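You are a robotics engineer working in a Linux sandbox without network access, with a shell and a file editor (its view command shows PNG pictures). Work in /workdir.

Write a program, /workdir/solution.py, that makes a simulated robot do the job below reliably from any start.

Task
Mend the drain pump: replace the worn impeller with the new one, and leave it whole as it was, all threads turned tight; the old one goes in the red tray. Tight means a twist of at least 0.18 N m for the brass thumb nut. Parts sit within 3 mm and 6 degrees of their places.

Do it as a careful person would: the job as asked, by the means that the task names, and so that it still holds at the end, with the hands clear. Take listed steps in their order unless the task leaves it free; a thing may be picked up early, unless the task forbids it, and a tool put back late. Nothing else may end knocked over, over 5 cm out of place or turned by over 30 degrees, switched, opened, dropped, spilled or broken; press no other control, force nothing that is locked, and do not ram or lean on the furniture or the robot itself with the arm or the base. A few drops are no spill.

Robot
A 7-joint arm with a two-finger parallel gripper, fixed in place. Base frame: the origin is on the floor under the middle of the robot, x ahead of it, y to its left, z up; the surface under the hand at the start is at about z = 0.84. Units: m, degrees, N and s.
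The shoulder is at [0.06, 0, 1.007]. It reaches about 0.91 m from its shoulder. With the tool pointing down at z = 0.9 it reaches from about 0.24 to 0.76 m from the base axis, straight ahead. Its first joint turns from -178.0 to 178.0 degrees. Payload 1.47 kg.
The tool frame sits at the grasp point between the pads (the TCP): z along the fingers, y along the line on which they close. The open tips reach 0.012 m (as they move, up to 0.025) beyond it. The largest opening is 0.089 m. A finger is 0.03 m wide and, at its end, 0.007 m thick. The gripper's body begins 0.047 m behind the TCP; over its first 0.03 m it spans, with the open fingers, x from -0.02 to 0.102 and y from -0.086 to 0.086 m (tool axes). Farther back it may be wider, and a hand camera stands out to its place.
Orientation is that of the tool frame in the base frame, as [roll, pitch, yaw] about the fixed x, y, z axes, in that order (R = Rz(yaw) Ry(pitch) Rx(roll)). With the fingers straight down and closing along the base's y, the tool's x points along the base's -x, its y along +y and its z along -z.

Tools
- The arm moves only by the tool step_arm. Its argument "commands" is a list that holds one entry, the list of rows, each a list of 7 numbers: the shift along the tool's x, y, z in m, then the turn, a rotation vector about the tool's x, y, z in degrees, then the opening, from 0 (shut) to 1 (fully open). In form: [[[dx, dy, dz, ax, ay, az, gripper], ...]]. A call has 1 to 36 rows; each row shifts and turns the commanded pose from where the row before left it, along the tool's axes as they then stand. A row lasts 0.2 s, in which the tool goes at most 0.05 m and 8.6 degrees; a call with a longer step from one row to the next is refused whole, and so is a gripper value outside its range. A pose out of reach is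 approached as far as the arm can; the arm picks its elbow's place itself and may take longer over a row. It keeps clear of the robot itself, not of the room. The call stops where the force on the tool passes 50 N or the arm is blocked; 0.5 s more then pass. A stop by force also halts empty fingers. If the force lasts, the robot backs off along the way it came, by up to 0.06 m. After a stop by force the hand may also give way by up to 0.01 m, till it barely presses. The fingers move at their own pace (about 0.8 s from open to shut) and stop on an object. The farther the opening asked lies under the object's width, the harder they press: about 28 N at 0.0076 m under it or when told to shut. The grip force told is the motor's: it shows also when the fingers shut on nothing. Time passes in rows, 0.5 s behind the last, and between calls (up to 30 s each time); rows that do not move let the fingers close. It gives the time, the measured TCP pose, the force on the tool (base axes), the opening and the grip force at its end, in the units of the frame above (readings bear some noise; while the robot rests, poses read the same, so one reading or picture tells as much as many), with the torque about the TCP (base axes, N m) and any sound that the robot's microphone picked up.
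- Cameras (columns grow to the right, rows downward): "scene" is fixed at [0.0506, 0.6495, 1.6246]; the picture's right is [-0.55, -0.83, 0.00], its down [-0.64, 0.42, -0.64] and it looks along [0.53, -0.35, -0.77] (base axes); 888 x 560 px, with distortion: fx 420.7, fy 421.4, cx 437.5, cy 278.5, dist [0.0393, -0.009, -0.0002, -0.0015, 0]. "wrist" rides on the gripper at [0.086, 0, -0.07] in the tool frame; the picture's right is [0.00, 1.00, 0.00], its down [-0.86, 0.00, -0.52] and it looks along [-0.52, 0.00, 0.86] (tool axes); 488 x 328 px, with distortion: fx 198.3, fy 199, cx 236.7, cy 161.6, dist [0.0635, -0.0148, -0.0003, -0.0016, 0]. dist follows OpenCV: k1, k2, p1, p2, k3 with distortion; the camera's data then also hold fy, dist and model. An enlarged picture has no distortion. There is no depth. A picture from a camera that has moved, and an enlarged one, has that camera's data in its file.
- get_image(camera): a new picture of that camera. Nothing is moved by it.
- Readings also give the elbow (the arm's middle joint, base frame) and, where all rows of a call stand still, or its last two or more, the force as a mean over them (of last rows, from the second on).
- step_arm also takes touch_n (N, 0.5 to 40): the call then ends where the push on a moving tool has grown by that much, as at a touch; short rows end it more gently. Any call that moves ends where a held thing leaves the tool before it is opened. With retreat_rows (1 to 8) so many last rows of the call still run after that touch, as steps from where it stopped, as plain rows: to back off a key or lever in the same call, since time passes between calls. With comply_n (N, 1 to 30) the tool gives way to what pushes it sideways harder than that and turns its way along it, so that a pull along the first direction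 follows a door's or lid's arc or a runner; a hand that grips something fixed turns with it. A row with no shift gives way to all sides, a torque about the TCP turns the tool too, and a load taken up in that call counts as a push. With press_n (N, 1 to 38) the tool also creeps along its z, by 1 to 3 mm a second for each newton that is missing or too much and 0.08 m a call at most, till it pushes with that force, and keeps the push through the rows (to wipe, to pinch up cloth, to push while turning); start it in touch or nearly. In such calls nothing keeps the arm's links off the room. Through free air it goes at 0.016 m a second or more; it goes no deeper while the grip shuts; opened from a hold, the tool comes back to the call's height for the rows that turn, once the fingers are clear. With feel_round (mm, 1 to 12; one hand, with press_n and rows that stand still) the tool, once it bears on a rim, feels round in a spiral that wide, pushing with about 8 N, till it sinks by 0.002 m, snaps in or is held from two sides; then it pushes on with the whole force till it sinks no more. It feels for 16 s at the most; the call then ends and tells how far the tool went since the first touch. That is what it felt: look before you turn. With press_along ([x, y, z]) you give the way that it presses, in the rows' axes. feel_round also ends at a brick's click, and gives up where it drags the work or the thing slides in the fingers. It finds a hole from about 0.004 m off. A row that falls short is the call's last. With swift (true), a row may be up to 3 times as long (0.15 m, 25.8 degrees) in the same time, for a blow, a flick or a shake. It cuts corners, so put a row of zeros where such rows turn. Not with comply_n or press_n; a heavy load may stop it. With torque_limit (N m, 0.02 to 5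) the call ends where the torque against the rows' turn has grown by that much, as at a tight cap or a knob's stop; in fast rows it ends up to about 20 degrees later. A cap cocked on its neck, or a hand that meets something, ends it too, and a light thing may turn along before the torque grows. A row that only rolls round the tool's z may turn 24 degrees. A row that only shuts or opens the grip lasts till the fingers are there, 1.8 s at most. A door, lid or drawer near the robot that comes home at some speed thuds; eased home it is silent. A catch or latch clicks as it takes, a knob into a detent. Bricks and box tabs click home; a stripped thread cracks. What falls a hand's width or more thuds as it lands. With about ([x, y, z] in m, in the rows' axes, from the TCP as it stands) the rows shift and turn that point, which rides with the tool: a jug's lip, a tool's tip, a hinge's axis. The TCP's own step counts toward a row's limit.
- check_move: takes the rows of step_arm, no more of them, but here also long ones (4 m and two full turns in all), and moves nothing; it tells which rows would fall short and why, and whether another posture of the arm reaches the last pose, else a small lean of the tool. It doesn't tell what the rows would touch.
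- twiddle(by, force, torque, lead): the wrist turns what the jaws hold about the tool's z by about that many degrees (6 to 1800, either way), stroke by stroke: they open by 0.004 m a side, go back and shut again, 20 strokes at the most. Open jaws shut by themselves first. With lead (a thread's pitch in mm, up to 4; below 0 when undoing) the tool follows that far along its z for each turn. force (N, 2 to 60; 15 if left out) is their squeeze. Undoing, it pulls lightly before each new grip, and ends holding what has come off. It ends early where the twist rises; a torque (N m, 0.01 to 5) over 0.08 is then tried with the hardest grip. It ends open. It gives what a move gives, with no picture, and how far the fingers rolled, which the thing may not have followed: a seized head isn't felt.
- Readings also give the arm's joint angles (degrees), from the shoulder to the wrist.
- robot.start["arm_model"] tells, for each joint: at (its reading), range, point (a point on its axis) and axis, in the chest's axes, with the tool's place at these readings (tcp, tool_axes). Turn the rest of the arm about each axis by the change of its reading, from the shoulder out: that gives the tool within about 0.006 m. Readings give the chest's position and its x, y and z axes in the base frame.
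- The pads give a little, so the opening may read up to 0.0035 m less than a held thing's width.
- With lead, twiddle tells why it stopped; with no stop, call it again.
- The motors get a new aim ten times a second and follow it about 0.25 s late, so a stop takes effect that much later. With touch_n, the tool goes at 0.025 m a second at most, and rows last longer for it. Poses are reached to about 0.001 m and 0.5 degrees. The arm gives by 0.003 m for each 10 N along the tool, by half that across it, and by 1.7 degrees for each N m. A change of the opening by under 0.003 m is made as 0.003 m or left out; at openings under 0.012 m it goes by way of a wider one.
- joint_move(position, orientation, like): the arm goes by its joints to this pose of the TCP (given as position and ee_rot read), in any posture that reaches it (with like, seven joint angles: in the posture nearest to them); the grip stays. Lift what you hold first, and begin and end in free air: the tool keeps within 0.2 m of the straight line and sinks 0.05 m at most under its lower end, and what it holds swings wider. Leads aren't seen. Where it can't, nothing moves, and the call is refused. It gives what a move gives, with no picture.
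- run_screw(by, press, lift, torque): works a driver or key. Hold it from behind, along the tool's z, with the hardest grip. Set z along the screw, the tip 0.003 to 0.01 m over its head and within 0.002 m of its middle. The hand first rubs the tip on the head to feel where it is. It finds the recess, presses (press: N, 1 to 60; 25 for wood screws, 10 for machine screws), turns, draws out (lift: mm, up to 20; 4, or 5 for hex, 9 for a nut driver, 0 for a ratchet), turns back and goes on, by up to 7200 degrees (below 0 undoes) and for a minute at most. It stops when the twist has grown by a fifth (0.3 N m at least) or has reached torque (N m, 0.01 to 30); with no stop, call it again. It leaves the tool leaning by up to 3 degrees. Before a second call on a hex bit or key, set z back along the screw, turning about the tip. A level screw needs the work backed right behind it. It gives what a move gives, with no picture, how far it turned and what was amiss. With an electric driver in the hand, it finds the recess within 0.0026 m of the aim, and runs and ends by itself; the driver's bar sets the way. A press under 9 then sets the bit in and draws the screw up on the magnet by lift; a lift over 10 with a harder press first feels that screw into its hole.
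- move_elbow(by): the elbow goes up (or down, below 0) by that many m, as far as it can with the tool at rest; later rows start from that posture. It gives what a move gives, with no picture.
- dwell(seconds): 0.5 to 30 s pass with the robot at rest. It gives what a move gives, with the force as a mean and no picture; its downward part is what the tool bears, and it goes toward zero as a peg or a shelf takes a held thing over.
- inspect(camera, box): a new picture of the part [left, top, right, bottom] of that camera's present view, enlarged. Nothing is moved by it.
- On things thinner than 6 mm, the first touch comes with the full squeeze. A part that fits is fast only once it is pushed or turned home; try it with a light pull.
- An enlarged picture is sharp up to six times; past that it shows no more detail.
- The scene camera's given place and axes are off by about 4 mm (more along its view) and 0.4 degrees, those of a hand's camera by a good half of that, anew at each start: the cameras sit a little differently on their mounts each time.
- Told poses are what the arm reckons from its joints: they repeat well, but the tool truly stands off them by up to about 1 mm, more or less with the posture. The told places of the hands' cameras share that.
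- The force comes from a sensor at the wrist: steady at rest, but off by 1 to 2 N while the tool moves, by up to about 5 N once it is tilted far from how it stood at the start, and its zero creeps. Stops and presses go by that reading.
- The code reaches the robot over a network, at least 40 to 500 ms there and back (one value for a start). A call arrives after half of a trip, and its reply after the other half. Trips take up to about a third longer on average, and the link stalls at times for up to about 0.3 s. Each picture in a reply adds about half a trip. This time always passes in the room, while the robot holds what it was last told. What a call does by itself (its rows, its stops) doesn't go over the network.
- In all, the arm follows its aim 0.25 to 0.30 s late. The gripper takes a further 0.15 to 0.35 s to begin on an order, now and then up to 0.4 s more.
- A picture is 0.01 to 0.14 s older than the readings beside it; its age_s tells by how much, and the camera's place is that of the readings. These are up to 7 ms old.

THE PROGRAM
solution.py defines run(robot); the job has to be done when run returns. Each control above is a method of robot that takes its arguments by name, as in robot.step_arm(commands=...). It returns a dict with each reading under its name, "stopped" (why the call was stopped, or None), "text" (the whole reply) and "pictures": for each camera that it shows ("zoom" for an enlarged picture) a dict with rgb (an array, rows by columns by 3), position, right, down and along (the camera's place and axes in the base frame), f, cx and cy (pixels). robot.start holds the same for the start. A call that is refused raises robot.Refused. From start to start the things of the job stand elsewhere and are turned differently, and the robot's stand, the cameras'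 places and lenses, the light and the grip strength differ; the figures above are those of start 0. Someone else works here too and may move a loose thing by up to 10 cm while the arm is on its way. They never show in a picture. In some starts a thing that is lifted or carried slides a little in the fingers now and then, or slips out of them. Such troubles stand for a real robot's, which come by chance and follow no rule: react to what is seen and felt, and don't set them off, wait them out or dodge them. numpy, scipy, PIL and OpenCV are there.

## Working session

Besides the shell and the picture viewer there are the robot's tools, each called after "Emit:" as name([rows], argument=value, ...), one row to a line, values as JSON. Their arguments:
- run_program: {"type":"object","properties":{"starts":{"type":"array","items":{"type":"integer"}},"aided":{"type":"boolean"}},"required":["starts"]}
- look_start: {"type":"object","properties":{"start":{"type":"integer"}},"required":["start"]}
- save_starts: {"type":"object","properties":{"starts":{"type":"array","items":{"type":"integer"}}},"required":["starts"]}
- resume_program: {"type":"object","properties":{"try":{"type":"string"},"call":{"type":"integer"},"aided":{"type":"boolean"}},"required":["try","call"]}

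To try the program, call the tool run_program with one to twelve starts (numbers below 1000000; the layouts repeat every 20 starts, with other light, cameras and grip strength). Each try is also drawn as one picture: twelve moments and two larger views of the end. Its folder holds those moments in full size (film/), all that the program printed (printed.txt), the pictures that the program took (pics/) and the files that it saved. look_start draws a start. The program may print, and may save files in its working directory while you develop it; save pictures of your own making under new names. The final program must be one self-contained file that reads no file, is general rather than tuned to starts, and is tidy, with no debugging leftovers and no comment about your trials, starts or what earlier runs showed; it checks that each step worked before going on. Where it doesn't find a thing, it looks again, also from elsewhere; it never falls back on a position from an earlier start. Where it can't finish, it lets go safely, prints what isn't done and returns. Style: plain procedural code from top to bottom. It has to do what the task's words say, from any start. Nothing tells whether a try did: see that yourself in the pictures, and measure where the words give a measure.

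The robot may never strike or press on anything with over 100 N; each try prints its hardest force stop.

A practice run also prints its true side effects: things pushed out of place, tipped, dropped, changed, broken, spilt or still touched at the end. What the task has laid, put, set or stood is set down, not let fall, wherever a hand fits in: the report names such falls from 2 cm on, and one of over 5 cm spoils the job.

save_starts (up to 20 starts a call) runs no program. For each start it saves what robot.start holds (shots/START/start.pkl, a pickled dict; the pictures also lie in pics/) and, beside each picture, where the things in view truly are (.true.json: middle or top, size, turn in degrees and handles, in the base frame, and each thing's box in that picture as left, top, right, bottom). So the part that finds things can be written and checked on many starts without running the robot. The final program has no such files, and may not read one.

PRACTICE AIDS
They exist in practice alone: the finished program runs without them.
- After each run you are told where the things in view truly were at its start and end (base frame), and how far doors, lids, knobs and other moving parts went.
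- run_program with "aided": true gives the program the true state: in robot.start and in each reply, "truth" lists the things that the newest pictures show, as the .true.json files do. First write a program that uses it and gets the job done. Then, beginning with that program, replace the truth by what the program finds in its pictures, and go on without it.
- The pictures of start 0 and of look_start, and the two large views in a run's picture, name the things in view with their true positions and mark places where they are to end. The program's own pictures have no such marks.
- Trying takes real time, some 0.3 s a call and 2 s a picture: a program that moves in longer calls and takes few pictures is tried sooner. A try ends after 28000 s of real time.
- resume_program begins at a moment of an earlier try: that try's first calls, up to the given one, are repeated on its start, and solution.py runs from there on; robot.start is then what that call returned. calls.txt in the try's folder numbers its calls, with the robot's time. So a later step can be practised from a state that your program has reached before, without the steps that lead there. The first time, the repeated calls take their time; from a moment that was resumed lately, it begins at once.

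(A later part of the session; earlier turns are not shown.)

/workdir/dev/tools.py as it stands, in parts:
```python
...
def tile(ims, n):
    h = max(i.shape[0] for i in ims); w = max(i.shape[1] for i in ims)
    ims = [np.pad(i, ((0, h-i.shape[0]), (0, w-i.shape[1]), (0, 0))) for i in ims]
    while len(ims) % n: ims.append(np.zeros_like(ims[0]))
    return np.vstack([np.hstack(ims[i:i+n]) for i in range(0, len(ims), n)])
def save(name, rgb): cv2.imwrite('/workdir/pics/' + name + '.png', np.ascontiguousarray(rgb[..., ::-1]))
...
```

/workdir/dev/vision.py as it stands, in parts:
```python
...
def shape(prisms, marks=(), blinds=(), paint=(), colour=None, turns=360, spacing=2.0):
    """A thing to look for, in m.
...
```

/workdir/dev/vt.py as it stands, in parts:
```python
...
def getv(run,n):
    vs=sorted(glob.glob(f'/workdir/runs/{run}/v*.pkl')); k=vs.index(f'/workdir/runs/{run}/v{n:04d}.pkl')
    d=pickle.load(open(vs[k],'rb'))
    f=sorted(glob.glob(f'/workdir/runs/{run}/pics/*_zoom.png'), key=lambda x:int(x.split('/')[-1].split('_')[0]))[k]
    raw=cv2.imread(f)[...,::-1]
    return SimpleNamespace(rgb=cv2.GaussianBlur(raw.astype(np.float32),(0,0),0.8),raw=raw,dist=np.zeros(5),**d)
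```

```bash
cd /workdir/dev && cat build.py debug.py ed.py exp_drop.py vt.py tools.py; ls /workdir /workdir/runs | head -100; cat /workdir/runs/017_start*/printed.txt | head -150
```

```text
"""build.py [final | RUN STEP [LAST]] ; env LAST=k stops before step k"""
import sys, pickle, os
src = ''.join(open(f'/workdir/dev/{f}.py').read() for f in ('p0_head', 'p1_shapes', 'p2_vision', 'p3_arm', 'p4_job'))
a = sys.argv[1:]
if a != ['final']:
    last = int(os.environ.get('LAST', 99)); res = (0, '', last)
    if a:
        s = pickle.load(open(f'/workdir/runs/{a[0]}/state{int(a[1]):02d}.pkl', 'rb')); s['arm']['lens'].rgb = None
        res = (int(a[1]), pickle.dumps(s).hex(), last); print('resume at call', s['calls'])
    src += f'\n\nRESUME = {res!r}\n' + open('/workdir/dev/debug.py').read()
open('/workdir/solution.py', 'w').write(src)
if os.environ.get('EXP'): open('/workdir/solution.py', 'a').write('\n\n' + open(f"/workdir/dev/exp_{os.environ['EXP']}.py").read())


# ================================================================ development logging
import pickle as _pk, os as _os, time as _time
_L = open('log.txt', 'w', buffering=1)
_D = SimpleNamespace(calls=0, t=0.0, truth={}, step=0, text='')
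def _log(*a): print('%4d %6.1f' % (_D.calls, _D.t), *a, file=_L)
def _pp(T): return 'None' if T is None else '(%.1f %.1f %.1f | %.1f l%.1f)' % (*(T[:3, 3] * 1000), yaw_of(T), lean_of(T))
_names = {id(NUT): 'nut', id(COVER): 'cover', id(PLATE): 'plate', id(CHAMBER): 'chamber', id(CAP): 'cap', id(NEW): 'new', id(WORN): 'worn', id(TRAY): 'scrap'}
def _nm(shape): return _names.get(id(shape), 'motor')
def _truth(shape, T):
    key = _nm(shape); c = [t for t in _D.truth if key in t['name'] and 'centre' in t]
    if not c or T is None: return ''
    t = min(c, key=lambda t: np.linalg.norm(np.array(t['centre'][:2]) - T[:2, 3]))
    return 'TRUE %s %s y%s t%s' % (t['centre'][:2], t.get('foot_top_z'), t['yaw'] + 90, t.get('tilt'))
_S = SimpleNamespace(left=None, rate=0.0, rng=np.random.default_rng(1), was=None, draw=None)
def _inject(r, name, kw):
    free = getattr(arm, 'held', None) is not None and (not arm.held.mounted)
    if not free: _S.was = None
    elif _S.was is not arm.held:
        _S.was = arm.held; _S.left = _S.draw() if _S.rng.random() < _S.rate else None
    if name == 'step_arm' and free and _S.left is not None:
        rows = kw['commands'][0]
        for k, row in enumerate(rows):
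            _S.left -= np.linalg.norm(row[:3])
            if _S.left <= 0:
                _S.left = None
                more = [[*x[:6], min(1.0, (arm.width + 0.012) / WIDE)] for x in rows[k:k + 2]]
                r.step_arm(**{**kw, 'commands': [rows[:k] + more]})
                out = dict(r.step_arm(commands=[[[0, 0, 0.0, 0, 0, 0, 0]]])); out['stopped'] = 'injected'
                _log('INJECTED', arm.held.name, _pp(np.linalg.inv(job.pump) @ pose(out['position'])))
                return out
    return getattr(r, name)(**kw)
class _Robot:
    def __init__(s, r): s.r = r; s.start = r.start; s.Refused = r.Refused
    def __getattr__(s, name):
        def call(**kw):
            _D.calls += 1
            try: r = _inject(s.r, name, kw)
            except s.r.Refused as e:
                _log('REFUSED', name, str(e)[:300]); raise
            _D.t = r.get('time', _D.t)
            if r.get('pictures'): _D.truth = r.get('truth', [])
            extra = [l[:260] for l in r['text'].split('\n') if not l.startswith(('time', 'position', 'ee_rot', 'wrist_force', 'torque:', 'grip_width', 'gripper_force', 'joint', 'elbow', 'chest'))]
            if name not in ('inspect', 'get_image'):
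                opts = {k: v for k, v in kw.items() if k != 'commands'} if name != 'joint_move' else ''
                _log('   .', name[:4], len(kw.get('commands', [[]])[0]), opts or '', 'p', [round(v * 1000, 1) for v in r['position']], 'q7', r['joint angles'][6], 'F', r['wrist_force'], 'Tz', r['torque'][2], 'w', r['grip_width'], 'STOP' if r['stopped'] else '', extra or '')
            return r
        return call
_look = look
def look(points, margin, past_held=True):
    v = _look(points, margin, past_held); v.n = _D.calls
    _pk.dump(dict(told=v.told, camera=v.camera, screens=v.screens, f=v.f, centre=v.centre, tool=arm.tool, width=arm.width, truth=_D.truth), open('v%04d.pkl' % v.n, 'wb'))
    return v
_fit = fit
def fit(views, shape, T, freedom, reach=0.002, error=None):
    out = _fit(views, shape, T, freedom, reach, error)
    _log('  fit', _nm(shape), 'L' if freedom is LEVEL else 'U' if freedom is UPRIGHT else 'F', _pp(out[0]), 'q%.2f p%.2f' % (out[1], painted(views[0], shape, out[0])), _truth(shape, out[0]), '' if error is None else np.round(out[2] * 1000, 1))
    return out
_check_grasp = check_grasp
def check_grasp():
    ok = _check_grasp(); s = between(arm.first_grasp, arm.grasp)
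    _log(' grasp', arm.held.name, ok, _pp(arm.grasp), 'slide', np.round(s[:3] * 1000, 1), np.round(np.degrees(s[3:]), 1))
    return ok
_Trouble_init = Trouble.__init__
def _ti(s, *a): _log('TROUBLE', *a); Exception.__init__(s, *a)
Trouble.__init__ = _ti
_attempt = attempt
def attempt(action, *things):
    k = _D.step; _D.step += 1
    if k < RESUME[0]: return True
    if RESUME[0] and k == RESUME[0]: _restore()
    if k >= RESUME[2]: return True
    _log('STEP', k, action.__name__, [p.name for p in things], 'cpu %.0f' % _time.process_time())
    _pk.dump(_state(), open('state%02d.pkl' % k, 'wb'))
    return _attempt(action, *things)
def _state():
    return dict(calls=_D.calls, arm={k: v for k, v in vars(arm).items() if k not in ('robot', 'held')}, held=arm.held and job.parts.index(arm.held),
                job={k: v for k, v in vars(job).items() if isinstance(v, np.ndarray)}, parts=[{k: v for k, v in vars(p).items() if k in ('seat', 'mounted', 'pose', 'tries')} for p in job.parts])
def _restore():
    s = _pk.loads(bytes.fromhex(RESUME[1])); _D.calls = s['calls']
    vars(arm).update(s['arm']); vars(job).update(s['job'])
    arm.lens.rgb = np.zeros((328, 488, 3), np.float32)
    for p, d in zip(job.parts, s['parts']): vars(p).update(d)
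_begin = begin
def begin(robot):
    if RESUME[0]:
        robot.start['arm_model'] = dict(point=[[0.06, 0, 0]])
        robot.start['pictures'] = {'wrist': dict(rgb=np.zeros((328, 488, 3)), right=[1, 0, 0], down=[0, 1, 0], along=[0, 0, 1], position=[0, 0, 0], f=1, cx=0, cy=0)}
    _begin(_Robot(robot))
def sub(f, a, b):
    f='/workdir/dev/'+f
    s=open(f).read(); assert s.count(a)==1, (f,a,s.count(a)); open(f,'w').write(s.replace(a,b))
def func(f, name, text):
    """replace a whole top-level function"""
    import re
    f='/workdir/dev/'+f
    s=open(f).read(); m=re.search(r'^def %s\(.*?(?=^\S|\Z)' % name, s, re.S|re.M); 
    i=m.start(); j=re.compile(r'\n\n\n(?=\S)|\Z').search(s,i).start()
    s=s[:i]+text.strip('\n')+s[j:] if text else s[:i]+s[j+3:]
    open(f,'w').write(s if s.endswith('\n') else s+'\n')
def run(robot):
    begin(robot)
    _S.rng = np.random.default_rng(int(abs(robot.start['position'][1]) * 1e4))
    survey()
    _S.rate = 1.0
    def truth_of(part):
        key = _nm(part.shape); seen = {}
        arm.robot.get_image(camera='scene'); a = _D.truth
        arm.robot.get_image(camera='wrist')
        c = [t for t in a + _D.truth if key in t['name'] and 'centre' in t]
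        if key == 'nut':
            other = [n for n in job.nuts if n is not part][0]; o = (job.pump @ other.seat if other.mounted else other.pose)[:3, 3]
            c = [t for t in c if np.linalg.norm(np.array(t['centre']) - o - [0, 0, 0.01]) > 0.012]
        return c[-1] if c else None
    for part in [*job.nuts, job.cover, job.plate, job.chamber, job.cap, job.worn, job.new]:
        for k in range(4):
            off = part.mounted
            _S.draw = (lambda: _S.rng.uniform(0.0, 0.13)) if off else (lambda: _S.rng.uniform(0.03, 0.33))
            try:
                spot = free_spot(part) if off else None
                take(part)
                if off: set_down(spot)
                else:
                    travel(job.pump @ part.seat, facing(90)); lift(-0.02); lift(0.02); set_down(free_spot(part))
            except Trouble as e:
                if 'slipped' not in str(e): print(part.name, 'trouble', e); break
            else: break
            drop = carry(np.linalg.inv(job.pump), arm.tool[:3, 3])
            set_opening(WIDE); here = arm.tool.copy(); ns = []
            for h in (135, 225):
                travel(here, facing(h), 0.27); look(np.array([[*here[:2, 3], 0.84]]), 0.16); ns.append(_D.calls)
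            t = truth_of(part)
            if t is None: print(part.name, 'drop', np.round(drop * 1000), 'NOT SEEN'); part.pose = pose([2, 2, 0.84]); break
            T = pose(t['centre']); local = carry(np.linalg.inv(job.pump), t['centre'])
            if local[2] > -0.02:
                for h in (90, 180):
                    travel(T, facing(h), 0.2); look(T[None, :3, 3], part.shape.radius + 0.02); ns.append(_D.calls)
            print(part.name, 'drop', np.round(drop * 1000), 'lies', np.round(local * 1000), 'tilt', t['tilt'], 'z', t['foot_top_z'], ns)
            part.pose = pose([*t['centre'][:2], t['foot_top_z'][0]], t['yaw'] + 90)
            if local[2] > 0.08 and part is not job.new:
                if np.linalg.norm(local[:2] - part.seat[:2, 3]) < 0.005 and t['tilt'] < 6: part.mounted = True; continue
                return
            if t['tilt'] > 3 or t['foot_top_z'][0] > 0.8415 or (abs(local[0]) < 0.11 and abs(local[1]) < 0.14) or (off and part is job.worn): break
        if part.mounted: return
import pickle, time, json
from tools import tile, save, start, truth
for f in ('p0_head','p1_shapes','p2_vision'): exec(open(f'/workdir/dev/{f}.py').read())
np.set_printoptions(precision=2, suppress=True, linewidth=170)
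def draw(v, shape, T, k=1.5, im=None):
    if im is None: im = cv2.resize(np.clip(v.rgb,0,255).astype(np.uint8), None, fx=k, fy=k, interpolation=cv2.INTER_CUBIC)
    s = visible(v, shape, T, shape.points)
    for p in project(v, carry(T, shape.points[s])): cv2.circle(im, tuple(int(round(x*16)) for x in (p+0.5)*k-0.5), 12, (255,0,255), -1, cv2.LINE_AA, 4)
    return im
def pp(T): return '%s yaw %.2f lean %.2f' % (T[:3,3]*1000, yaw_of(T), lean_of(T))
WHOLE=assembly([(MOTOR,pose()),(CHAMBER,pose([0,0,.084])),(PLATE,pose([0,0,.111])),(COVER,pose([0,0,.117])),(NUT,pose([0,.048,.123])),(NUT,pose([0,-.048,.123]))])
import glob
def getv(run,n):
    vs=sorted(glob.glob(f'/workdir/runs/{run}/v*.pkl')); k=vs.index(f'/workdir/runs/{run}/v{n:04d}.pkl')
    d=pickle.load(open(vs[k],'rb'))
    f=sorted(glob.glob(f'/workdir/runs/{run}/pics/*_zoom.png'), key=lambda x:int(x.split('/')[-1].split('_')[0]))[k]
    raw=cv2.imread(f)[...,::-1]
    return SimpleNamespace(rgb=cv2.GaussianBlur(raw.astype(np.float32),(0,0),0.8),raw=raw,dist=np.zeros(5),**d)
import numpy as np, cv2, json, pickle
def project(pic, P):
    P = np.asarray(P, float)
    d = P - pic['position']
    x, y, z = d @ pic['right'], d @ pic['down'], d @ pic['along']
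    x = x / z; y = y / z
    if pic.get('dist') is not None:
        k1, k2, p1, p2, k3 = pic['dist']
        r2 = x*x + y*y
        k = 1 + k1*r2 + k2*r2**2 + k3*r2**3
        x, y = x*k + 2*p1*x*y + p2*(r2+2*x*x), y*k + p1*(r2+2*y*y) + 2*p2*x*y
    return np.stack([pic['f']*x + pic['cx'], pic.get('fy', pic['f'])*y + pic['cy']], -1)
def ortho(pic, c, yaw, z, half, res):
    a = np.radians(yaw); ex = np.array([np.cos(a), np.sin(a), 0]); ey = np.array([-np.sin(a), np.cos(a), 0])
    u = np.arange(-half[0], half[0], res); v = np.arange(half[1], -half[1], -res)
    U, V = np.meshgrid(u, v)
    P = np.array([c[0], c[1], z]) + U[..., None]*ex + V[..., None]*ey
    uv = project(pic, P).astype(np.float32)
    return cv2.remap(pic['rgb'], uv[..., 0], uv[..., 1], cv2.INTER_LINEAR)
def truth(s):
    t = {}
    for c in ('scene', 'wrist'):
        for x in json.load(open(f'/workdir/shots/{s}/pics/000_{c}.true.json'))['things']:
            t[x['name']] = x
    return t
def start(s): return pickle.load(open(f'/workdir/shots/{s}/start.pkl', 'rb'))
def tile(ims, n):
    h = max(i.shape[0] for i in ims); w = max(i.shape[1] for i in ims)
    ims = [np.pad(i, ((0, h-i.shape[0]), (0, w-i.shape[1]), (0, 0))) for i in ims]
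    while len(ims) % n: ims.append(np.zeros_like(ims[0]))
    return np.vstack([np.hstack(ims[i:i+n]) for i in range(0, len(ims), n)])
def save(name, rgb): cv2.imwrite('/workdir/pics/' + name + '.png', np.ascontiguousarray(rgb[..., ::-1]))
def load(run, name):
    r = pickle.load(open(f'/workdir/runs/{run}/{name}.pkl', 'rb'))
    return list(r['pictures'].values())[0]
def grid(im, half, res, every=0.01):
    im = im.copy(); h, w = im.shape[:2]
    for k in np.arange(-20, 21):
        u = int(round((half[0] + k*every) / res)); v = int(round((half[1] - k*every) / res))
        col = (255, 0, 255) if k == 0 else (0, 255, 255)
        if 0 <= u < w: im[::4, u] = col
        if 0 <= v < h: im[v, ::4] = col
    return im
/workdir:
dev
pics
runs
shots
solution.py
start0

/workdir/runs:
002_start1
003_start0
004_start0
005_start0
006_start0
007_start0
008_start1
008_start13
008_start16
008_start5
009_start0
010_start0
011_start0
012_start0
013_start0
013_start5
014_start0
014_start13
014_start5
015_start1
015_start10
015_start11
015_start12
015_start2
015_start3
015_start4
015_start5
015_start6
015_start7
015_start8
015_start9
016_start12
016_start6
017_start27
017_start29
017_start33
017_start35
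017_start36
017_start38
017_start45
017_start59
left nut drop [-78.  62. 183.] NOT SEEN
right nut drop [-12. -52. 185.] NOT SEEN
cover drop [-80. -50. 180.] NOT SEEN
wear plate drop [  0.  -1. 179.] NOT SEEN
chamber trouble the pump is nowhere to be seen
left nut drop [-12.  50. 185.] lies [-4. 67. 24.] tilt 52 z [0.844, 0.884] [87, 89, 93, 95]
right nut drop [-91. -77. 181.] lies [ -81. -185.   14.] tilt 90 z [0.835, 0.872] [162, 164, 168, 170]
cover drop [-97. -59. 179.] lies [-205.  -57.   17.] tilt 126 z [0.816, 0.898] [191, 193, 197, 199]
wear plate drop [-35.  15. 179.] lies [-95. -41.   3.] tilt 0 z [0.84, 0.846] [225, 227, 231, 233]
chamber drop [ -0.   1. 181.] lies [-0. -2. 97.] tilt 0 z [0.924, 0.951] [258, 260, 264, 266]
chamber drop [-33.  22. 179.] lies [-204.   24.   13.] tilt 0 z [0.84, 0.867] [292, 294, 298, 300]
chamber drop [-129.   16.  179.] NOT SEEN
cap drop [ -1.  -0. 180.] NOT SEEN
worn impeller drop [-58. -51. 180.] NOT SEEN
new impeller drop [-24. 199. 110.] NOT SEEN
left nut drop [-116.   67.  183.] lies [-116.   67.   10.] tilt 0 z [0.84, 0.86] [89, 91, 95, 97]
left nut drop [-116.   67.  110.] lies [-117.   68.   10.] tilt 0 z [0.84, 0.86] [119, 121, 125, 127]
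left nut drop [-20.  50. 179.] lies [-29.  53.  23.] tilt 0 z [0.853, 0.873] [152, 154, 158, 160]
right nut drop [-13. -52. 186.] lies [-54. -67.  23.] tilt 180 z [0.853, 0.873] [223, 225, 229, 231]
cover drop [-48. -29. 180.] lies [-100.  -32.   17.] tilt 128 z [0.825, 0.889] [257, 259, 263, 265]
wear plate drop [-37.  10. 180.] lies [-84.  45.  10.] tilt 166 z [0.839, 0.861] [291, 293, 297, 299]
chamber drop [  1.   1. 180.] lies [-1. -2. 97.] tilt 0 z [0.924, 0.951] [318, 320, 324, 326]
chamber drop [ -0.   1. 180.] lies [ 1. -2. 97.] tilt 0 z [0.924, 0.951] [347, 349, 353, 355]
chamber drop [  0.   1. 168.] lies [ 0. -3. 97.] tilt 0 z [0.924, 0.951] [380, 382, 386, 388]
chamber drop [-48.  31. 180.] lies [-129.   24.   17.] tilt 172 z [0.837, 0.877] [408, 410, 414, 416]
cap drop [-45. -37. 181.] NOT SEEN
worn impeller drop [-42. -42. 179.] NOT SEEN
new impeller drop [-21. 200. 111.] NOT SEEN
left nut drop [-124.   70.  179.] lies [-123.   69.   10.] tilt 0 z [0.84, 0.86] [86, 88, 92, 94]
left nut drop [-35.  53. 179.] lies [-53.  56.  23.] tilt 0 z [0.853, 0.873] [119, 121, 125, 127]
right nut drop [-54. -65. 183.] lies [-54. -63.  23.] tilt 0 z [0.853, 0.873] [194, 196, 200, 202]
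cover drop [-130.  -79.  180.] lies [-177.  -61.   13.] tilt 0 z [0.84, 0.866] [222, 224, 228, 230]
cover drop [-52. -19. 180.] NOT SEEN
wear plate drop [-132.   35.  180.] NOT SEEN
chamber drop [ -1.   0. 179.] NOT SEEN
cap trouble the hand met something on its way
left nut drop [-105.   65.  181.] lies [-103.   65.   10.] tilt 0 z [0.84, 0.86] [81, 83, 87, 89]
right nut drop [-108.  -82.  183.] lies [-104.  -83.   10.] tilt 0 z [0.84, 0.86] [153, 155, 159, 161]
cover drop [-112.  -70.  180.] lies [-87. -46.  23.] tilt 26 z [0.832, 0.895] [187, 189, 193, 195]
wear plate drop [  0.  -1. 180.] lies [ -1.   0. 114.] tilt 0 z [0.951, 0.957] [220, 222, 226, 228]
wear plate drop [-112.   30.  180.] lies [-142.   23.    3.] tilt 0 z [0.84, 0.846] [254, 256, 260, 262]
wear plate drop [-141.   23.  159.] lies [-146.   21.    3.] tilt 0 z [0.84, 0.846] [287, 289, 293, 295]
wear plate drop [-73.   9. 179.] lies [-83.  15.  17.] tilt 16 z [0.836, 0.878] [320, 322, 326, 328]
chamber drop [-96.  61. 179.] lies [-114.   63.   23.] tilt 23 z [0.833, 0.893] [349, 351, 355, 357]
cap drop [-54. -26. 180.] lies [-90.  11.   9.] tilt 103 z [0.836, 0.861] [378, 380, 384, 386]
worn impeller drop [-80. -79. 180.] lies [-75. -95.  14.] tilt 0 z [0.846, 0.862] [413, 415, 419, 421]
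new impeller drop [-11. 109. 179.] lies [-19. 104.   8.] tilt 0 z [0.84, 0.856] [443, 445, 449, 451]
left nut drop [ -9.  50. 186.] lies [-104.   69.   10.] tilt 180 z [0.84, 0.86] [77, 79, 83, 85]
right nut drop [-79. -73. 183.] lies [-78. -72.  10.] tilt 0 z [0.84, 0.86] [146, 148, 152, 154]
cover drop [-96. -58. 180.] lies [-136.  -46.   17.] tilt 126 z [0.816, 0.898] [174, 176, 180, 182]
wear plate drop [ -0.  -1. 180.] lies [  0.  -1. 114.] tilt 0 z [0.951, 0.957] [207, 209, 213, 215]
wear plate drop [ -1.   1. 180.] lies [ -1.  -0. 114.] tilt 0 z [0.951, 0.957] [236, 238, 242, 244]
wear plate drop [-93.  26. 180.] lies [-88.  19.   9.] tilt 12 z [0.836, 0.862] [270, 272, 276, 278]
chamber drop [-32.  20. 180.] lies [-86.  16.  24.] tilt 167 z [0.837, 0.892] [298, 300, 304, 306]
cap drop [-48.  30. 180.] lies [-76.  11.  16.] tilt 100 z [0.844, 0.867] [333, 335, 339, 341]
worn impeller drop [-88. -76. 180.] lies [-64. -51.  25.] tilt 14 z [0.851, 0.879] [368, 370, 374, 376]
new impeller drop [-21. 200. 158.] lies [-18. 198.  12.] tilt 0 z [0.844, 0.86] [395, 397, 401, 403]
left nut drop [-49.  57. 183.] lies [ 14. 134.  13.] tilt 90 z [0.837, 0.87] [79, 81, 85, 87]
right nut drop [-70. -71. 182.] NOT SEEN
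cover drop [  0.   1. 180.] NOT SEEN
wear plate trouble the wear plate is nowhere to be seen
chamber trouble the pump is nowhere to be seen
left nut drop [-77.  61. 183.] NOT SEEN
right nut drop [-121.  -87.  181.] NOT SEEN
cover drop [-33. -19. 179.] NOT SEEN
wear plate trouble the hand met something on its way
```

```bash
cd /workdir/runs && for r in 015_start4 015_start5 015_start6 016_start6 016_start12 014_start5 013_start5 008_start5; do echo "=== $r"; cat $r/printed.txt | head -30; grep -n -B4 "slipped" $r/log.txt | cut -c1-260 | head -60; done
```

```text
=== 015_start4
Trouble: the left nut slipped out of the fingers.
Trouble: the left nut is nowhere to be seen.
Trouble: the left nut is nowhere to be seen.
Trouble: the left nut is nowhere to be seen.
Not done: take off the left nut; take off the right nut; take off the cover; take off the wear plate; take off the chamber; take off the cap; put the worn impeller in the red tray; fit the new impeller; push on the cap; put back the chamber; put back the wear plate; put back the cover; screw on the left nut; screw on the right nut; tighten the left nut; tighten the right nut; check the pump.
81-  73  129.0    . step 3  p [581.1, 218.2, 1006.8] q7 -157.8 F [-0.1, 0.2, -0.3] Tz 0.01 w 0.026  ['mean force: [-0.17, 0.07, -0.33]']
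82-  74  130.2    . step 3  p [581.2, 218.3, 1008.8] q7 -157.8 F [-0.1, 0.1, -0.5] Tz 0.01 w 0.026  ['mean force: [-0.11, 0.11, -0.58]']
83-  75  131.9    . step 5 {'touch_n': 10} p [580.9, 218.4, 1026.1] q7 -158.0 F [-0.3, -0.1, 0.3] Tz 0.01 w 0.026  
84-  76  132.4    . step 1  p [581.1, 218.0, 1027.2] q7 -158.0 F [-0.3, 0.0, 0.1] Tz 0.01 w 0.0 STOP ['stopped in row 1: the held thing left the tool; the commanded pose is now the measured one']
85:  76  132.4 TROUBLE the left nut slipped out of the fingers
=== 015_start5
Trouble: the chamber missed the studs.
Trouble: the cover slipped out of the fingers.
Trouble: the cover missed the studs.
Trouble: the cover missed the studs.
Trouble: the cover missed the studs.
Trouble: the cover slipped out of the fingers.
Not done: put back the cover; screw on the left nut; screw on the right nut; tighten the left nut; tighten the right nut; check the pump.
635- 512  721.8    . step 1  p [237.4, -264.8, 875.8] q7 82.0 F [-1.1, -0.9, 0.5] Tz -0.02 w 0.0221  ['mean force: [-1.17, -0.73, 0.54]']
636- 513  721.8   fit cover L (237.4 -264.8 840.6 | -45.3 l0.0) q0.98 p0.99 TRUE [0.237, -0.265] [0.84, 0.866] y-45.0 t0 
637- 514  724.2    . step 8 {'touch_n': 10} p [237.9, -265.4, 905.5] q7 82.2 F [-0.9, -0.6, 0.3] Tz -0.03 w 0.0221  
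638- 515  725.3    . step 6  p [237.0, -264.9, 965.8] q7 82.3 F [-1.1, -0.5, 0.4] Tz -0.03 w 0.0 STOP ['stopped in row 3: the held thing left the tool; the commanded pose is now the measured one']
639: 515  725.3 TROUBLE the cover slipped out of the fingers
--
727- 582  789.1    . step 1  p [496.2, -322.1, 1029.7] q7 99.2 F [-0.9, -0.8, 0.3] Tz -0.02 w 0.0221  
728- 583  791.1    . step 6  p [273.2, -298.2, 1030.9] q7 84.0 F [-1.0, -0.9, 0.7] Tz -0.02 w 0.0221  
729- 585  792.4    . step 2  p [237.6, -262.9, 1030.8] q7 84.0 F [-0.6, -0.9, 0.3] Tz -0.01 w 0.0221  
730- 586  795.4    . step 4 {'touch_n': 4} p [237.6, -262.3, 968.9] q7 84.1 F [-1.0, -0.8, 0.8] Tz -0.03 w 0.0 STOP ['heard: thud', 'stopped in row 2: the held thing left the tool; the commanded pose is now the measured one']
731: 586  795.4 TROUBLE the cover slipped out of the fingers
=== 015_start6
Trouble: the chamber slipped out of the fingers.
Trouble: the chamber missed the studs.
Trouble: the chamber missed the studs.
Trouble: the left nut slipped out of the fingers.
Trouble: the right nut slipped out of the fingers.
Trouble: the left nut does not get tight.
Trouble: the left nut does not get tight.
Trouble: the left nut does not get tight.
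Trouble: the left nut does not get tight.
Not done: tighten the left nut; tighten the right nut; check the pump.
510- 410  616.9    . step 1  p [304.0, 474.7, 870.0] q7 160.1 F [-0.4, 0.3, -0.3] Tz 0.0 w 0.056  ['mean force: [-0.57, 0.01, -0.18]']
511- 411  616.9   fit chamber L (304.2 474.2 839.9 | 0.5 l0.1) q0.95 p1.00 TRUE [0.304, 0.471] [0.84, 0.867] y1.0 t0 
512- 412  620.0    . step 8 {'touch_n': 10} p [304.1, 474.3, 899.0] q7 158.9 F [-0.5, 0.3, -0.6] Tz -0.01 w 0.056  
513- 413  621.7    . step 6  p [303.4, 474.0, 1004.7] q7 156.6 F [-0.8, 0.4, -0.2] Tz -0.01 w 0.01 STOP ['stopped in row 5: the held thing left the tool; the commanded pose is now the measured one']
514: 413  621.7 TROUBLE the chamber slipped out of the fingers
--
718- 570  792.3    . step 1  p [390.2, 341.1, 873.8] q7 139.2 F [-0.4, -0.3, -0.3] Tz 0.0 w 0.036  
719- 571  793.7    . step 1  p [390.3, 341.2, 873.9] q7 139.2 F [-0.5, -0.4, -0.3] Tz -0.01 w 0.0267  ['mean force: [-0.41, -0.43, -0.41]']
720- 572  793.7   fit nut L (390.8 342.1 841.3 | 24.6 l0.2) q0.97 p1.00 TRUE [0.391, 0.343] [0.84, 0.86] y127.0 t0 
721- 573  795.5    . step 8 {'touch_n': 10} p [390.8, 341.4, 897.7] q7 138.3 F [-0.4, -0.5, -0.6] Tz -0.01 w 0.0 STOP ['stopped in row 7: the held thing left the tool; the commanded pose is now the measured one']
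722: 573  795.5 TROUBLE the left nut slipped out of the fingers
--
827- 662  928.2    . step 1  p [389.9, 178.0, 874.3] q7 100.7 F [-0.7, -0.6, -0.7] Tz -0.01 w 0.0372  
828- 663  929.4    . step 1  p [389.4, 177.6, 874.3] q7 100.7 F [-0.8, -0.7, -0.5] Tz 0.0 w 0.0267  ['mean force: [-0.63, -0.52, -0.58]']
829- 664  929.4   fit nut L (389.4 177.8 841.1 | 40.1 l0.2) q0.99 p1.00 TRUE [0.389, 0.178] [0.84, 0.86] y138.0 t0 
830- 665  931.6    . step 8 {'touch_n': 10} p [389.5, 177.6, 904.2] q7 100.0 F [-0.6, -0.5, -0.8] Tz 0.0 w 0.0 STOP ['stopped in row 8: the held thing left the tool; the commanded pose is now the measured one']
831: 665  931.6 TROUBLE the right nut slipped out of the fingers
=== 016_start6
force 28.0
-1:0.11/26.7 -5:0.04/26.7 -8:0.08/26.7 -12:0.02/26.7 -16:0.01/26.7 -20:0.00/26.7 -24:0.05/26.7 -28:0.02/26.7 -33:0.02/26.7 -37:0.04/26.7 -40:0.03/26.7 -44:0.04/26.7 -48:0.03/26.7 -52:0.02/26.7 -56:0.04/26.7 yaw -30.0
-53:-0.02/26.7 -51:-0.03/26.7 -48:-0.02/26.7 -45:-0.03/26.7 -42:-0.04/26.7 -39:-0.04/26.7 -36:-0.03/26.7 -33:-0.05/26.7 -30:-0.04/26.7 -27:-0.05/26.7 yaw -60.0
-24:-0.06/26.7 -21:-0.06/26.7 -18:-0.02/26.7 -15:-0.08/26.7 -12:-0.03/26.7 -9:-0.09/26.7 -6:-0.09/26.7 -3:-0.13/26.7 -1:-0.11/26.7 2:-0.10/26.7 yaw -90.0
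4:-0.18/26.7 7:-0.17/26.7 10:-0.18/26.7 13:-0.22/26.7 16:-0.23/26.7 19:-0.19/26.7 22:-0.11/26.7 25:-0.08/26.5 28:0.01/26.5 31:-0.25/26.0 yaw -101.0
34:-0.26/26.0 37:-0.29/26.5 39:-0.36/26.5 42:-0.40/26.5 45:-0.35/26.7 48:-0.26/26.7 51:-0.24/26.7 54:-0.14/26.7 57:-0.05/26.7 60:-0.16/26.7 yaw -110.0
63:-0.11/26.5 66:-0.07/26.5 69:-0.19/26.0 72:-0.34/26.5 74:-0.36/26.5 77:-0.25/26.7 80:-0.29/26.7 83:-0.21/26.7 86:-0.22/26.7 89:-0.15/26.7 yaw -111.0
=== 016_start12
force 27.6
0:0.08/26.5 -3:0.05/26.5 -6:0.06/26.5 -10:0.07/26.5 -14:0.05/26.5 -18:0.05/26.5 -22:0.03/26.5 -26:0.03/26.5 -29:0.00/26.5 -33:0.02/26.5 -37:0.02/26.5 -41:0.04/26.5 -45:0.03/26.5 -48:0.02/26.5 -52:0.03/26.5 yaw -30.0
-50:-0.02/26.5 -47:-0.03/26.5 -44:-0.01/26.5 -41:-0.04/26.5 -38:-0.04/26.5 -35:-0.04/26.5 -33:-0.04/26.5 -30:-0.03/26.5 -27:-0.04/26.5 -24:-0.04/26.5 yaw -59.0
-22:-0.04/26.5 -19:-0.03/26.5 -16:-0.04/26.5 -13:-0.06/26.5 -10:-0.06/26.5 -7:-0.03/26.5 -4:-0.06/26.5 -2:-0.05/26.5 0:-0.05/26.5 3:-0.14/26.5 yaw -86.0
6:-0.16/26.5 9:-0.17/26.0 11:-0.17/26.0 14:-0.21/26.0 17:-0.25/26.0 20:-0.25/26.0 23:-0.26/26.0 25:-0.26/26.5 28:-0.38/26.5 31:-0.33/26.5 yaw -110.0
34:-0.33/26.5 37:-0.34/26.7 41:-0.24/26.7 44:-0.22/26.7 47:-0.18/26.7 50:-0.17/26.7 52:-0.12/26.7 55:-0.05/26.5 58:-0.23/26.0 61:-0.32/26.5 yaw -112.0
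63:-0.34/26.5 66:-0.31/26.7 69:-0.30/26.7 72:-0.25/26.7 76:-0.10/26.7 78:-0.18/26.7 81:-0.14/26.7 84:-0.06/26.5 87:-0.15/26.5 89:-0.32/26.0 yaw -113.0
=== 014_start5
Trouble: the worn impeller slipped out of the fingers.
Trouble: a place is out of reach.
Trouble: a place is out of reach.
Trouble: a place is out of reach.
Trouble: a place is out of reach.
Trouble: a place is out of reach.
Trouble: a place is out of reach.
Trouble: a place is out of reach.
Trouble: a place is out of reach.
Trouble: a place is out of reach.
Not done: put the worn impeller in the red tray; fit the new impeller; push on the cap; put back the chamber; put back the wear plate; put back the cover; screw on the left nut; screw on the right nut; tighten the left nut; tighten the right nut; check the pump.
390- 326  479.1    . step 11  p [354.0, -442.4, 1031.1] q7 76.6 F [-0.8, 0.0, 0.1] Tz -0.02 w 0.0361  
391- 327  479.1   fit scrap U (351.0 -441.7 842.5 | -45.3 l0.0) q0.61 p1.00  
392- 327  479.1   fit scrap L (351.4 -441.9 840.3 | -45.2 l0.0) q0.57 p1.00  
393- 328  482.5    . step 11  p [353.9, -494.8, 1140.3] q7 -6.0 F [-0.8, -0.3, -0.2] Tz -0.03 w 0.0 STOP ['heard: thud, thud', 'stopped in row 11: the held thing left the tool; the commanded pose is now the measured one']
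394: 328  482.5 TROUBLE the worn impeller slipped out of the fingers
=== 013_start5
The pump is mended.
=== 008_start5
jm t 3.2 p [0.4596, -0.2893, 1.1603] [179.8, -0.2, -45.0] F [0.0, -0.2, -0.3] T [0.03, 0.0, 0.01] w 0.0888 0.2 q7 9.0 
[ 0.94 -0.99  4.81] err [-0.38  0.44 -0.61] [180.0, -0.1, 45.1] [-39.9, 12.7, 3.7, 88.4, -0.7, 79.0, -81.2]
[ 0.8  -4.09  2.76] err [ 0.03  0.08 -0.96] [180.0, -0.1, 45.1] [-39.8, 11.8, 3.8, 90.0, -0.7, 78.3, -81.1]
[ 3.71  2.69 -2.  ] err [-0.29  0.37  0.04] [-179.9, -0.1, 45.1] [-39.6, 12.6, 3.9, 88.7, -0.7, 78.8, -80.7]
[-4.48 -2.21  0.15] err [-0.54 -0.06 -0.31] [-179.9, -0.1, 45.0] [-39.9, 11.9, 3.7, 89.6, -0.6, 78.5, -81.2]
[-4.39 -0.41 -2.35] err [-0.1   0.2  -0.26] [180.0, -0.1, 45.1] [-40.2, 11.7, 3.5, 89.5, -0.6, 78.9, -81.7]
[-3.79 -2.82 -1.64] err [-0.47  0.1  -0.12] [-179.9, -0.1, 45.1] [-40.4, 11.0, 3.3, 90.1, -0.5, 78.9, -82.1]
[ 0.73  1.85 -0.23] err [-0.57 -0.69 -0.4 ] [-179.9, -0.1, 45.1] [-40.4, 11.3, 3.3, 89.7, -0.5, 79.1, -82.1]
[ 1.75 -0.85  0.45] err [-0.06 -0.11  0.16] [-179.9, -0.1, 45.1] [-40.2, 11.3, 3.4, 89.9, -0.6, 78.9, -81.8]
[ 1.54  0.16 -1.27] err [-0.39  0.09 -0.48] [-179.9, -0.1, 45.1] [-40.1, 11.4, 3.5, 89.4, -0.6, 79.3, -81.7]
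[-1.75 -0.87  0.42] err [-0.83  0.17 -0.4 ] [-179.9, -0.1, 45.0] [-40.3, 11.2, 3.4, 89.7, -0.5, 79.1, -81.9]
[-1.94 -0.4  -0.31] err [-0.87  0.14 -0.39] [-179.9, -0.1, 45.0] [-40.4, 11.0, 3.3, 90.0, -0.5, 79.1, -82.1]
[1.59 0.63 1.04] err [-0.34  0.09 -0.23] [-179.9, -0.1, 45.1] [-40.2, 11.2, 3.4, 89.9, -0.5, 79.0, -81.9]
[-0.64 -0.13  0.76] err [-0.84 -0.07  0.  ] [-179.9, -0.1, 45.0] [-40.3, 11.1, 3.3, 90.2, -0.5, 78.8, -82.0]
[ 0.6  -0.51  0.61] err [-0.02 -0.41 -0.61] [-179.9, -0.1, 45.1] [-40.2, 11.0, 3.4, 90.3, -0.5, 78.7, -81.9]
[0.85 0.49 0.17] err [-0.32  0.37  0.33] [-179.9, -0.1, 45.1] [-40.2, 11.3, 3.4, 90.1, -0.5, 78.7, -81.8]
[-0.13  0.59  0.8 ] err [-0.33 -0.22 -0.67] [-179.9, -0.1, 45.1] [-40.2, 11.3, 3.4, 90.1, -0.5, 78.7, -81.8]
[0.8  0.58 0.16] err [-0.   -0.51  0.27] [-179.9, -0.1, 45.1] [-40.1, 11.3, 3.4, 90.2, -0.5, 78.5, -81.7]
[-0.88 -0.    0.48] err [-0.54  0.05 -0.21] [-179.9, -0.1, 45.0] [-40.2, 11.4, 3.3, 90.1, -0.5, 78.6, -81.8]
[-0.46  0.14  0.15] err [ 0.06 -0.09 -0.36] [-179.9, -0.1, 45.1] [-40.2, 11.4, 3.4, 90.1, -0.5, 78.6, -81.8]
[ 0.23 -0.39 -0.22] err [-0.17  0.3  -0.14] [-179.9, -0.1, 45.1] [-40.2, 11.4, 3.4, 90.1, -0.5, 78.6, -81.8]
[-0.1  -0.27  0.41] err [-0.63 -0.28 -0.55] [-179.9, -0.1, 45.0] [-40.2, 11.3, 3.3, 90.3, -0.5, 78.5, -81.9]
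[-0.38  0.25 -0.2 ] err [ 0.1  -0.32 -0.25] [-179.9, -0.1, 45.1] [-40.2, 11.3, 3.3, 90.3, -0.5, 78.5, -81.9]
[0.37 0.31 0.15] err [-0.26 -0.62 -0.4 ] [-179.9, -0.1, 45.1] [-40.2, 11.3, 3.3, 90.3, -0.5, 78.5, -81.9]
[-0.48  0.01  0.15] err [ 0.22 -0.63 -0.54] [-179.9, -0.1, 45.1] [-40.2, 11.3, 3.3, 90.3, -0.5, 78.5, -81.9]
[0.3 0.  0. ] err [-0.08 -0.63 -0.54] [-179.9, -0.1, 45.1] [-40.2, 11.3, 3.3, 90.3, -0.5, 78.5, -81.9]
[0.3 0.  0. ] err [-0.38 -0.63 -0.54] [-179.9, -0.1, 45.1] [-40.2, 11.3, 3.3, 90.3, -0.5, 78.5, -81.9]
[0.3 0.  0. ] err [-0.68 -0.63 -0.54] [-179.9, -0.1, 45.1] [-40.2, 11.3, 3.3, 90.3, -0.5, 78.5, -81.9]
[0.3 0.  0. ] err [-0.98 -0.63 -0.54] [-179.9, -0.1, 45.1] [-40.2, 11.3, 3.3, 90.3, -0.5, 78.5, -81.9]
[0.3 0.  0. ] err [-0.16 -0.06 -0.34] [-179.9, -0.1, 45.1] [-40.1, 11.4, 3.4, 90.1, -0.5, 78.5, -81.7]grep: 008_start5/log.txt: No such file or directory
```

```bash
cd /workdir/dev && cat > cases.py <<'EOF'
import re, glob
CASES=[]
for f in sorted(glob.glob('/workdir/runs/017_*/printed.txt')):
    run=f.split('/')[-2]
    for l in open(f):
        m=re.match(r'(.*) drop \[(.*?)\] lies \[(.*?)\] tilt (\d+) z \[(.*?)\] \[(.*?)\]',l)
        if m: CASES.append(dict(run=run,name=m[1],drop=[float(x) for x in m[2].split()],lies=[float(x) for x in m[3].split()],tilt=int(m[4]),z=[float(x) for x in m[5].split(',')],ns=[int(x) for x in m[6].split(',')]))
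EOF
cat > t7.py <<'EOF'
from vt import *
from cases import CASES
odd=[c for c in CASES if c['tilt']>3 or (0.845<c['z'][0]<0.9)]
print(len(odd))
ims=[]
for k,c in enumerate(odd):
    for n in c['ns'][2:]:
        v=getv(c['run'],n); im=v.raw; s=300/max(im.shape[:2]); im=cv2.resize(im,None,fx=s,fy=s,interpolation=cv2.INTER_AREA).copy()
        cv2.putText(im,f"{k} {c['name']} {c['tilt']}",(3,14),0,0.45,(255,0,255),1); ims.append(im)
    print(k,c)
save('odd_a',tile(ims[:24],6)); save('odd_b',tile(ims[24:],6))
print(getv(odd[0]['run'],odd[0]['ns'][2]).raw.shape, getv(odd[0]['run'],odd[0]['ns'][0]).raw.shape)
print(getv(odd[0]['run'],odd[0]['ns'][2]).truth)
EOF
python t7.py
```

```text
22
0 {'run': '017_start29', 'name': 'left nut', 'drop': [-12.0, 50.0, 185.0], 'lies': [-4.0, 67.0, 24.0], 'tilt': 52, 'z': [0.844, 0.884], 'ns': [87, 89, 93, 95]}
1 {'run': '017_start29', 'name': 'right nut', 'drop': [-91.0, -77.0, 181.0], 'lies': [-81.0, -185.0, 14.0], 'tilt': 90, 'z': [0.835, 0.872], 'ns': [162, 164, 168, 170]}
2 {'run': '017_start29', 'name': 'cover', 'drop': [-97.0, -59.0, 179.0], 'lies': [-205.0, -57.0, 17.0], 'tilt': 126, 'z': [0.816, 0.898], 'ns': [191, 193, 197, 199]}
3 {'run': '017_start33', 'name': 'left nut', 'drop': [-20.0, 50.0, 179.0], 'lies': [-29.0, 53.0, 23.0], 'tilt': 0, 'z': [0.853, 0.873], 'ns': [152, 154, 158, 160]}
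4 {'run': '017_start33', 'name': 'right nut', 'drop': [-13.0, -52.0, 186.0], 'lies': [-54.0, -67.0, 23.0], 'tilt': 180, 'z': [0.853, 0.873], 'ns': [223, 225, 229, 231]}
5 {'run': '017_start33', 'name': 'cover', 'drop': [-48.0, -29.0, 180.0], 'lies': [-100.0, -32.0, 17.0], 'tilt': 128, 'z': [0.825, 0.889], 'ns': [257, 259, 263, 265]}
6 {'run': '017_start33', 'name': 'wear plate', 'drop': [-37.0, 10.0, 180.0], 'lies': [-84.0, 45.0, 10.0], 'tilt': 166, 'z': [0.839, 0.861], 'ns': [291, 293, 297, 299]}
7 {'run': '017_start33', 'name': 'chamber', 'drop': [-48.0, 31.0, 180.0], 'lies': [-129.0, 24.0, 17.0], 'tilt': 172, 'z': [0.837, 0.877], 'ns': [408, 410, 414, 416]}
8 {'run': '017_start35', 'name': 'left nut', 'drop': [-35.0, 53.0, 179.0], 'lies': [-53.0, 56.0, 23.0], 'tilt': 0, 'z': [0.853, 0.873], 'ns': [119, 121, 125, 127]}
9 {'run': '017_start35', 'name': 'right nut', 'drop': [-54.0, -65.0, 183.0], 'lies': [-54.0, -63.0, 23.0], 'tilt': 0, 'z': [0.853, 0.873], 'ns': [194, 196, 200, 202]}
10 {'run': '017_start36', 'name': 'cover', 'drop': [-112.0, -70.0, 180.0], 'lies': [-87.0, -46.0, 23.0], 'tilt': 26, 'z': [0.832, 0.895], 'ns': [187, 189, 193, 195]}
11 {'run': '017_start36', 'name': 'wear plate', 'drop': [-73.0, 9.0, 179.0], 'lies': [-83.0, 15.0, 17.0], 'tilt': 16, 'z': [0.836, 0.878], 'ns': [320, 322, 326, 328]}
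12 {'run': '017_start36', 'name': 'chamber', 'drop': [-96.0, 61.0, 179.0], 'lies': [-114.0, 63.0, 23.0], 'tilt': 23, 'z': [0.833, 0.893], 'ns': [349, 351, 355, 357]}
13 {'run': '017_start36', 'name': 'cap', 'drop': [-54.0, -26.0, 180.0], 'lies': [-90.0, 11.0, 9.0], 'tilt': 103, 'z': [0.836, 0.861], 'ns': [378, 380, 384, 386]}
14 {'run': '017_start36', 'name': 'worn impeller', 'drop': [-80.0, -79.0, 180.0], 'lies': [-75.0, -95.0, 14.0], 'tilt': 0, 'z': [0.846, 0.862], 'ns': [413, 415, 419, 421]}
15 {'run': '017_start38', 'name': 'left nut', 'drop': [-9.0, 50.0, 186.0], 'lies': [-104.0, 69.0, 10.0], 'tilt': 180, 'z': [0.84, 0.86], 'ns': [77, 79, 83, 85]}
16 {'run': '017_start38', 'name': 'cover', 'drop': [-96.0, -58.0, 180.0], 'lies': [-136.0, -46.0, 17.0], 'tilt': 126, 'z': [0.816, 0.898], 'ns': [174, 176, 180, 182]}
17 {'run': '017_start38', 'name': 'wear plate', 'drop': [-93.0, 26.0, 180.0], 'lies': [-88.0, 19.0, 9.0], 'tilt': 12, 'z': [0.836, 0.862], 'ns': [270, 272, 276, 278]}
18 {'run': '017_start38', 'name': 'chamber', 'drop': [-32.0, 20.0, 180.0], 'lies': [-86.0, 16.0, 24.0], 'tilt': 167, 'z': [0.837, 0.892], 'ns': [298, 300, 304, 306]}
19 {'run': '017_start38', 'name': 'cap', 'drop': [-48.0, 30.0, 180.0], 'lies': [-76.0, 11.0, 16.0], 'tilt': 100, 'z': [0.844, 0.867], 'ns': [333, 335, 339, 341]}
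20 {'run': '017_start38', 'name': 'worn impeller', 'drop': [-88.0, -76.0, 180.0], 'lies': [-64.0, -51.0, 25.0], 'tilt': 14, 'z': [0.851, 0.879], 'ns': [368, 370, 374, 376]}
21 {'run': '017_start45', 'name': 'left nut', 'drop': [-49.0, 57.0, 183.0], 'lies': [14.0, 134.0, 13.0], 'tilt': 90, 'z': [0.837, 0.87], 'ns': [79, 81, 85, 87]}
(327, 488, 3) (327, 488, 3)
[{'name': 'new impeller', 'centre': [0.61, 0.37, 0.852], 'size': [0.036, 0.036, 0.016], 'yaw': -70.0, 'tilt': 0, 'foot_top_z': [0.844, 0.86]}, {'name': 'red pump gasket', 'centre': [0.63, 0.17, 0.921], 'size': [0.12, 0.058, 0.006], 'yaw': -90.0, 'tilt': 0, 'foot_top_z': [0.918, 0.924]}, {'name': 'grey pump chamber', 'centre': [0.63, 0.168, 0.937], 'size': [0.117, 0.056, 0.027], 'yaw': -90.0, 'tilt': 0, 'foot_top_z': [0.924, 0.951]}, {'name': 'cream wear plate', 'centre': [0.63, 0.17, 0.954], 'size': [0.12, 0.058, 0.006], 'yaw': -90.0, 'tilt': 0, 'foot_top_z': [0.951, 0.957]}, {'name': 'blue pump cover', 'centre': [0.63, 0.17, 0.97], 'size': [0.117, 0.054, 0.026], 'yaw': -90.0, 'tilt': 0, 'foot_top_z': [0.957, 0.983]}, {'name': 'yellow shaft cap', 'centre': [0.63, 0.17, 0.944], 'size': [0.016, 0.016, 0.012], 'yaw': -90.0, 'tilt': 0, 'foot_top_z': [0.938, 0.95]}, {'name': 'brass thumb nut', 'centre': [0.627, 0.237, 0.864], 'size': [0.027, 0.027, 0.02], 'yaw': 31.0, 'tilt': 52, 'foot_top_z': [0.844, 0.884]}, {'name': 'brass thumb nut', 'centre': [0.63, 0.122, 0.973], 'size': [0.027, 0.027, 0.02], 'yaw': -90.0, 'tilt': 0, 'foot_top_z': [0.963, 0.983]}, {'name': 'worn impeller', 'centre': [0.63, 0.17, 0.929], 'size': [0.036, 0.036, 0.016], 'yaw': -90.0, 'tilt': 0, 'foot_top_z': [0.921, 0.937]}, {'name': 'pump scrap', 'top': [0.627, -0.027, 0.844], 'size': [0.114, 0.094], 'yaw': -78.0}, {'name': 'drain pump motor', 'centre':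 [0.63, 0.17, 0.905], 'size': [0.17, 0.12, 0.13], 'yaw': -90.0, 'tilt': 0, 'foot_top_z': [0.84, 0.969]}, {'name': 'green spares tray', 'centre': [0.61, 0.37, 0.847], 'size': [0.11, 0.1, 0.014], 'yaw': -90.0, 'tilt': 0, 'foot_top_z': [0.84, 0.854]}, {'name': 'red tray', 'centre': [0.627, -0.027, 0.852], 'size': [0.12, 0.1, 0.025], 'yaw': -78.0, 'tilt': 0, 'foot_top_z': [0.84, 0.865]}, {'name': 'sponge', 'centre': [0.88, 0.35, 0.856], 'corners': [[0.85, 0.395, 0.843], [0.85, 0.306, 0.843], [0.91, 0.306, 0.843], [0.91, 0.395, 0.869]], 'top_z': 0.872}, {'name': 'drain pump leaflet', 'centre': [0.93, 0.076, 0.973], 'size': [0.42, 0.193, 0.265], 'yaw': -89.0, 'tilt': 0, 'foot_top_z': [0.84, 1.105]}, {'name': 'spray bottle', 'centre': [1.0, 0.37, 0.975], 'size': [0.111, 0.058, 0.27], 'yaw': 90.0, 'tilt': 0, 'foot_top_z': [0.84, 1.11]}]
```

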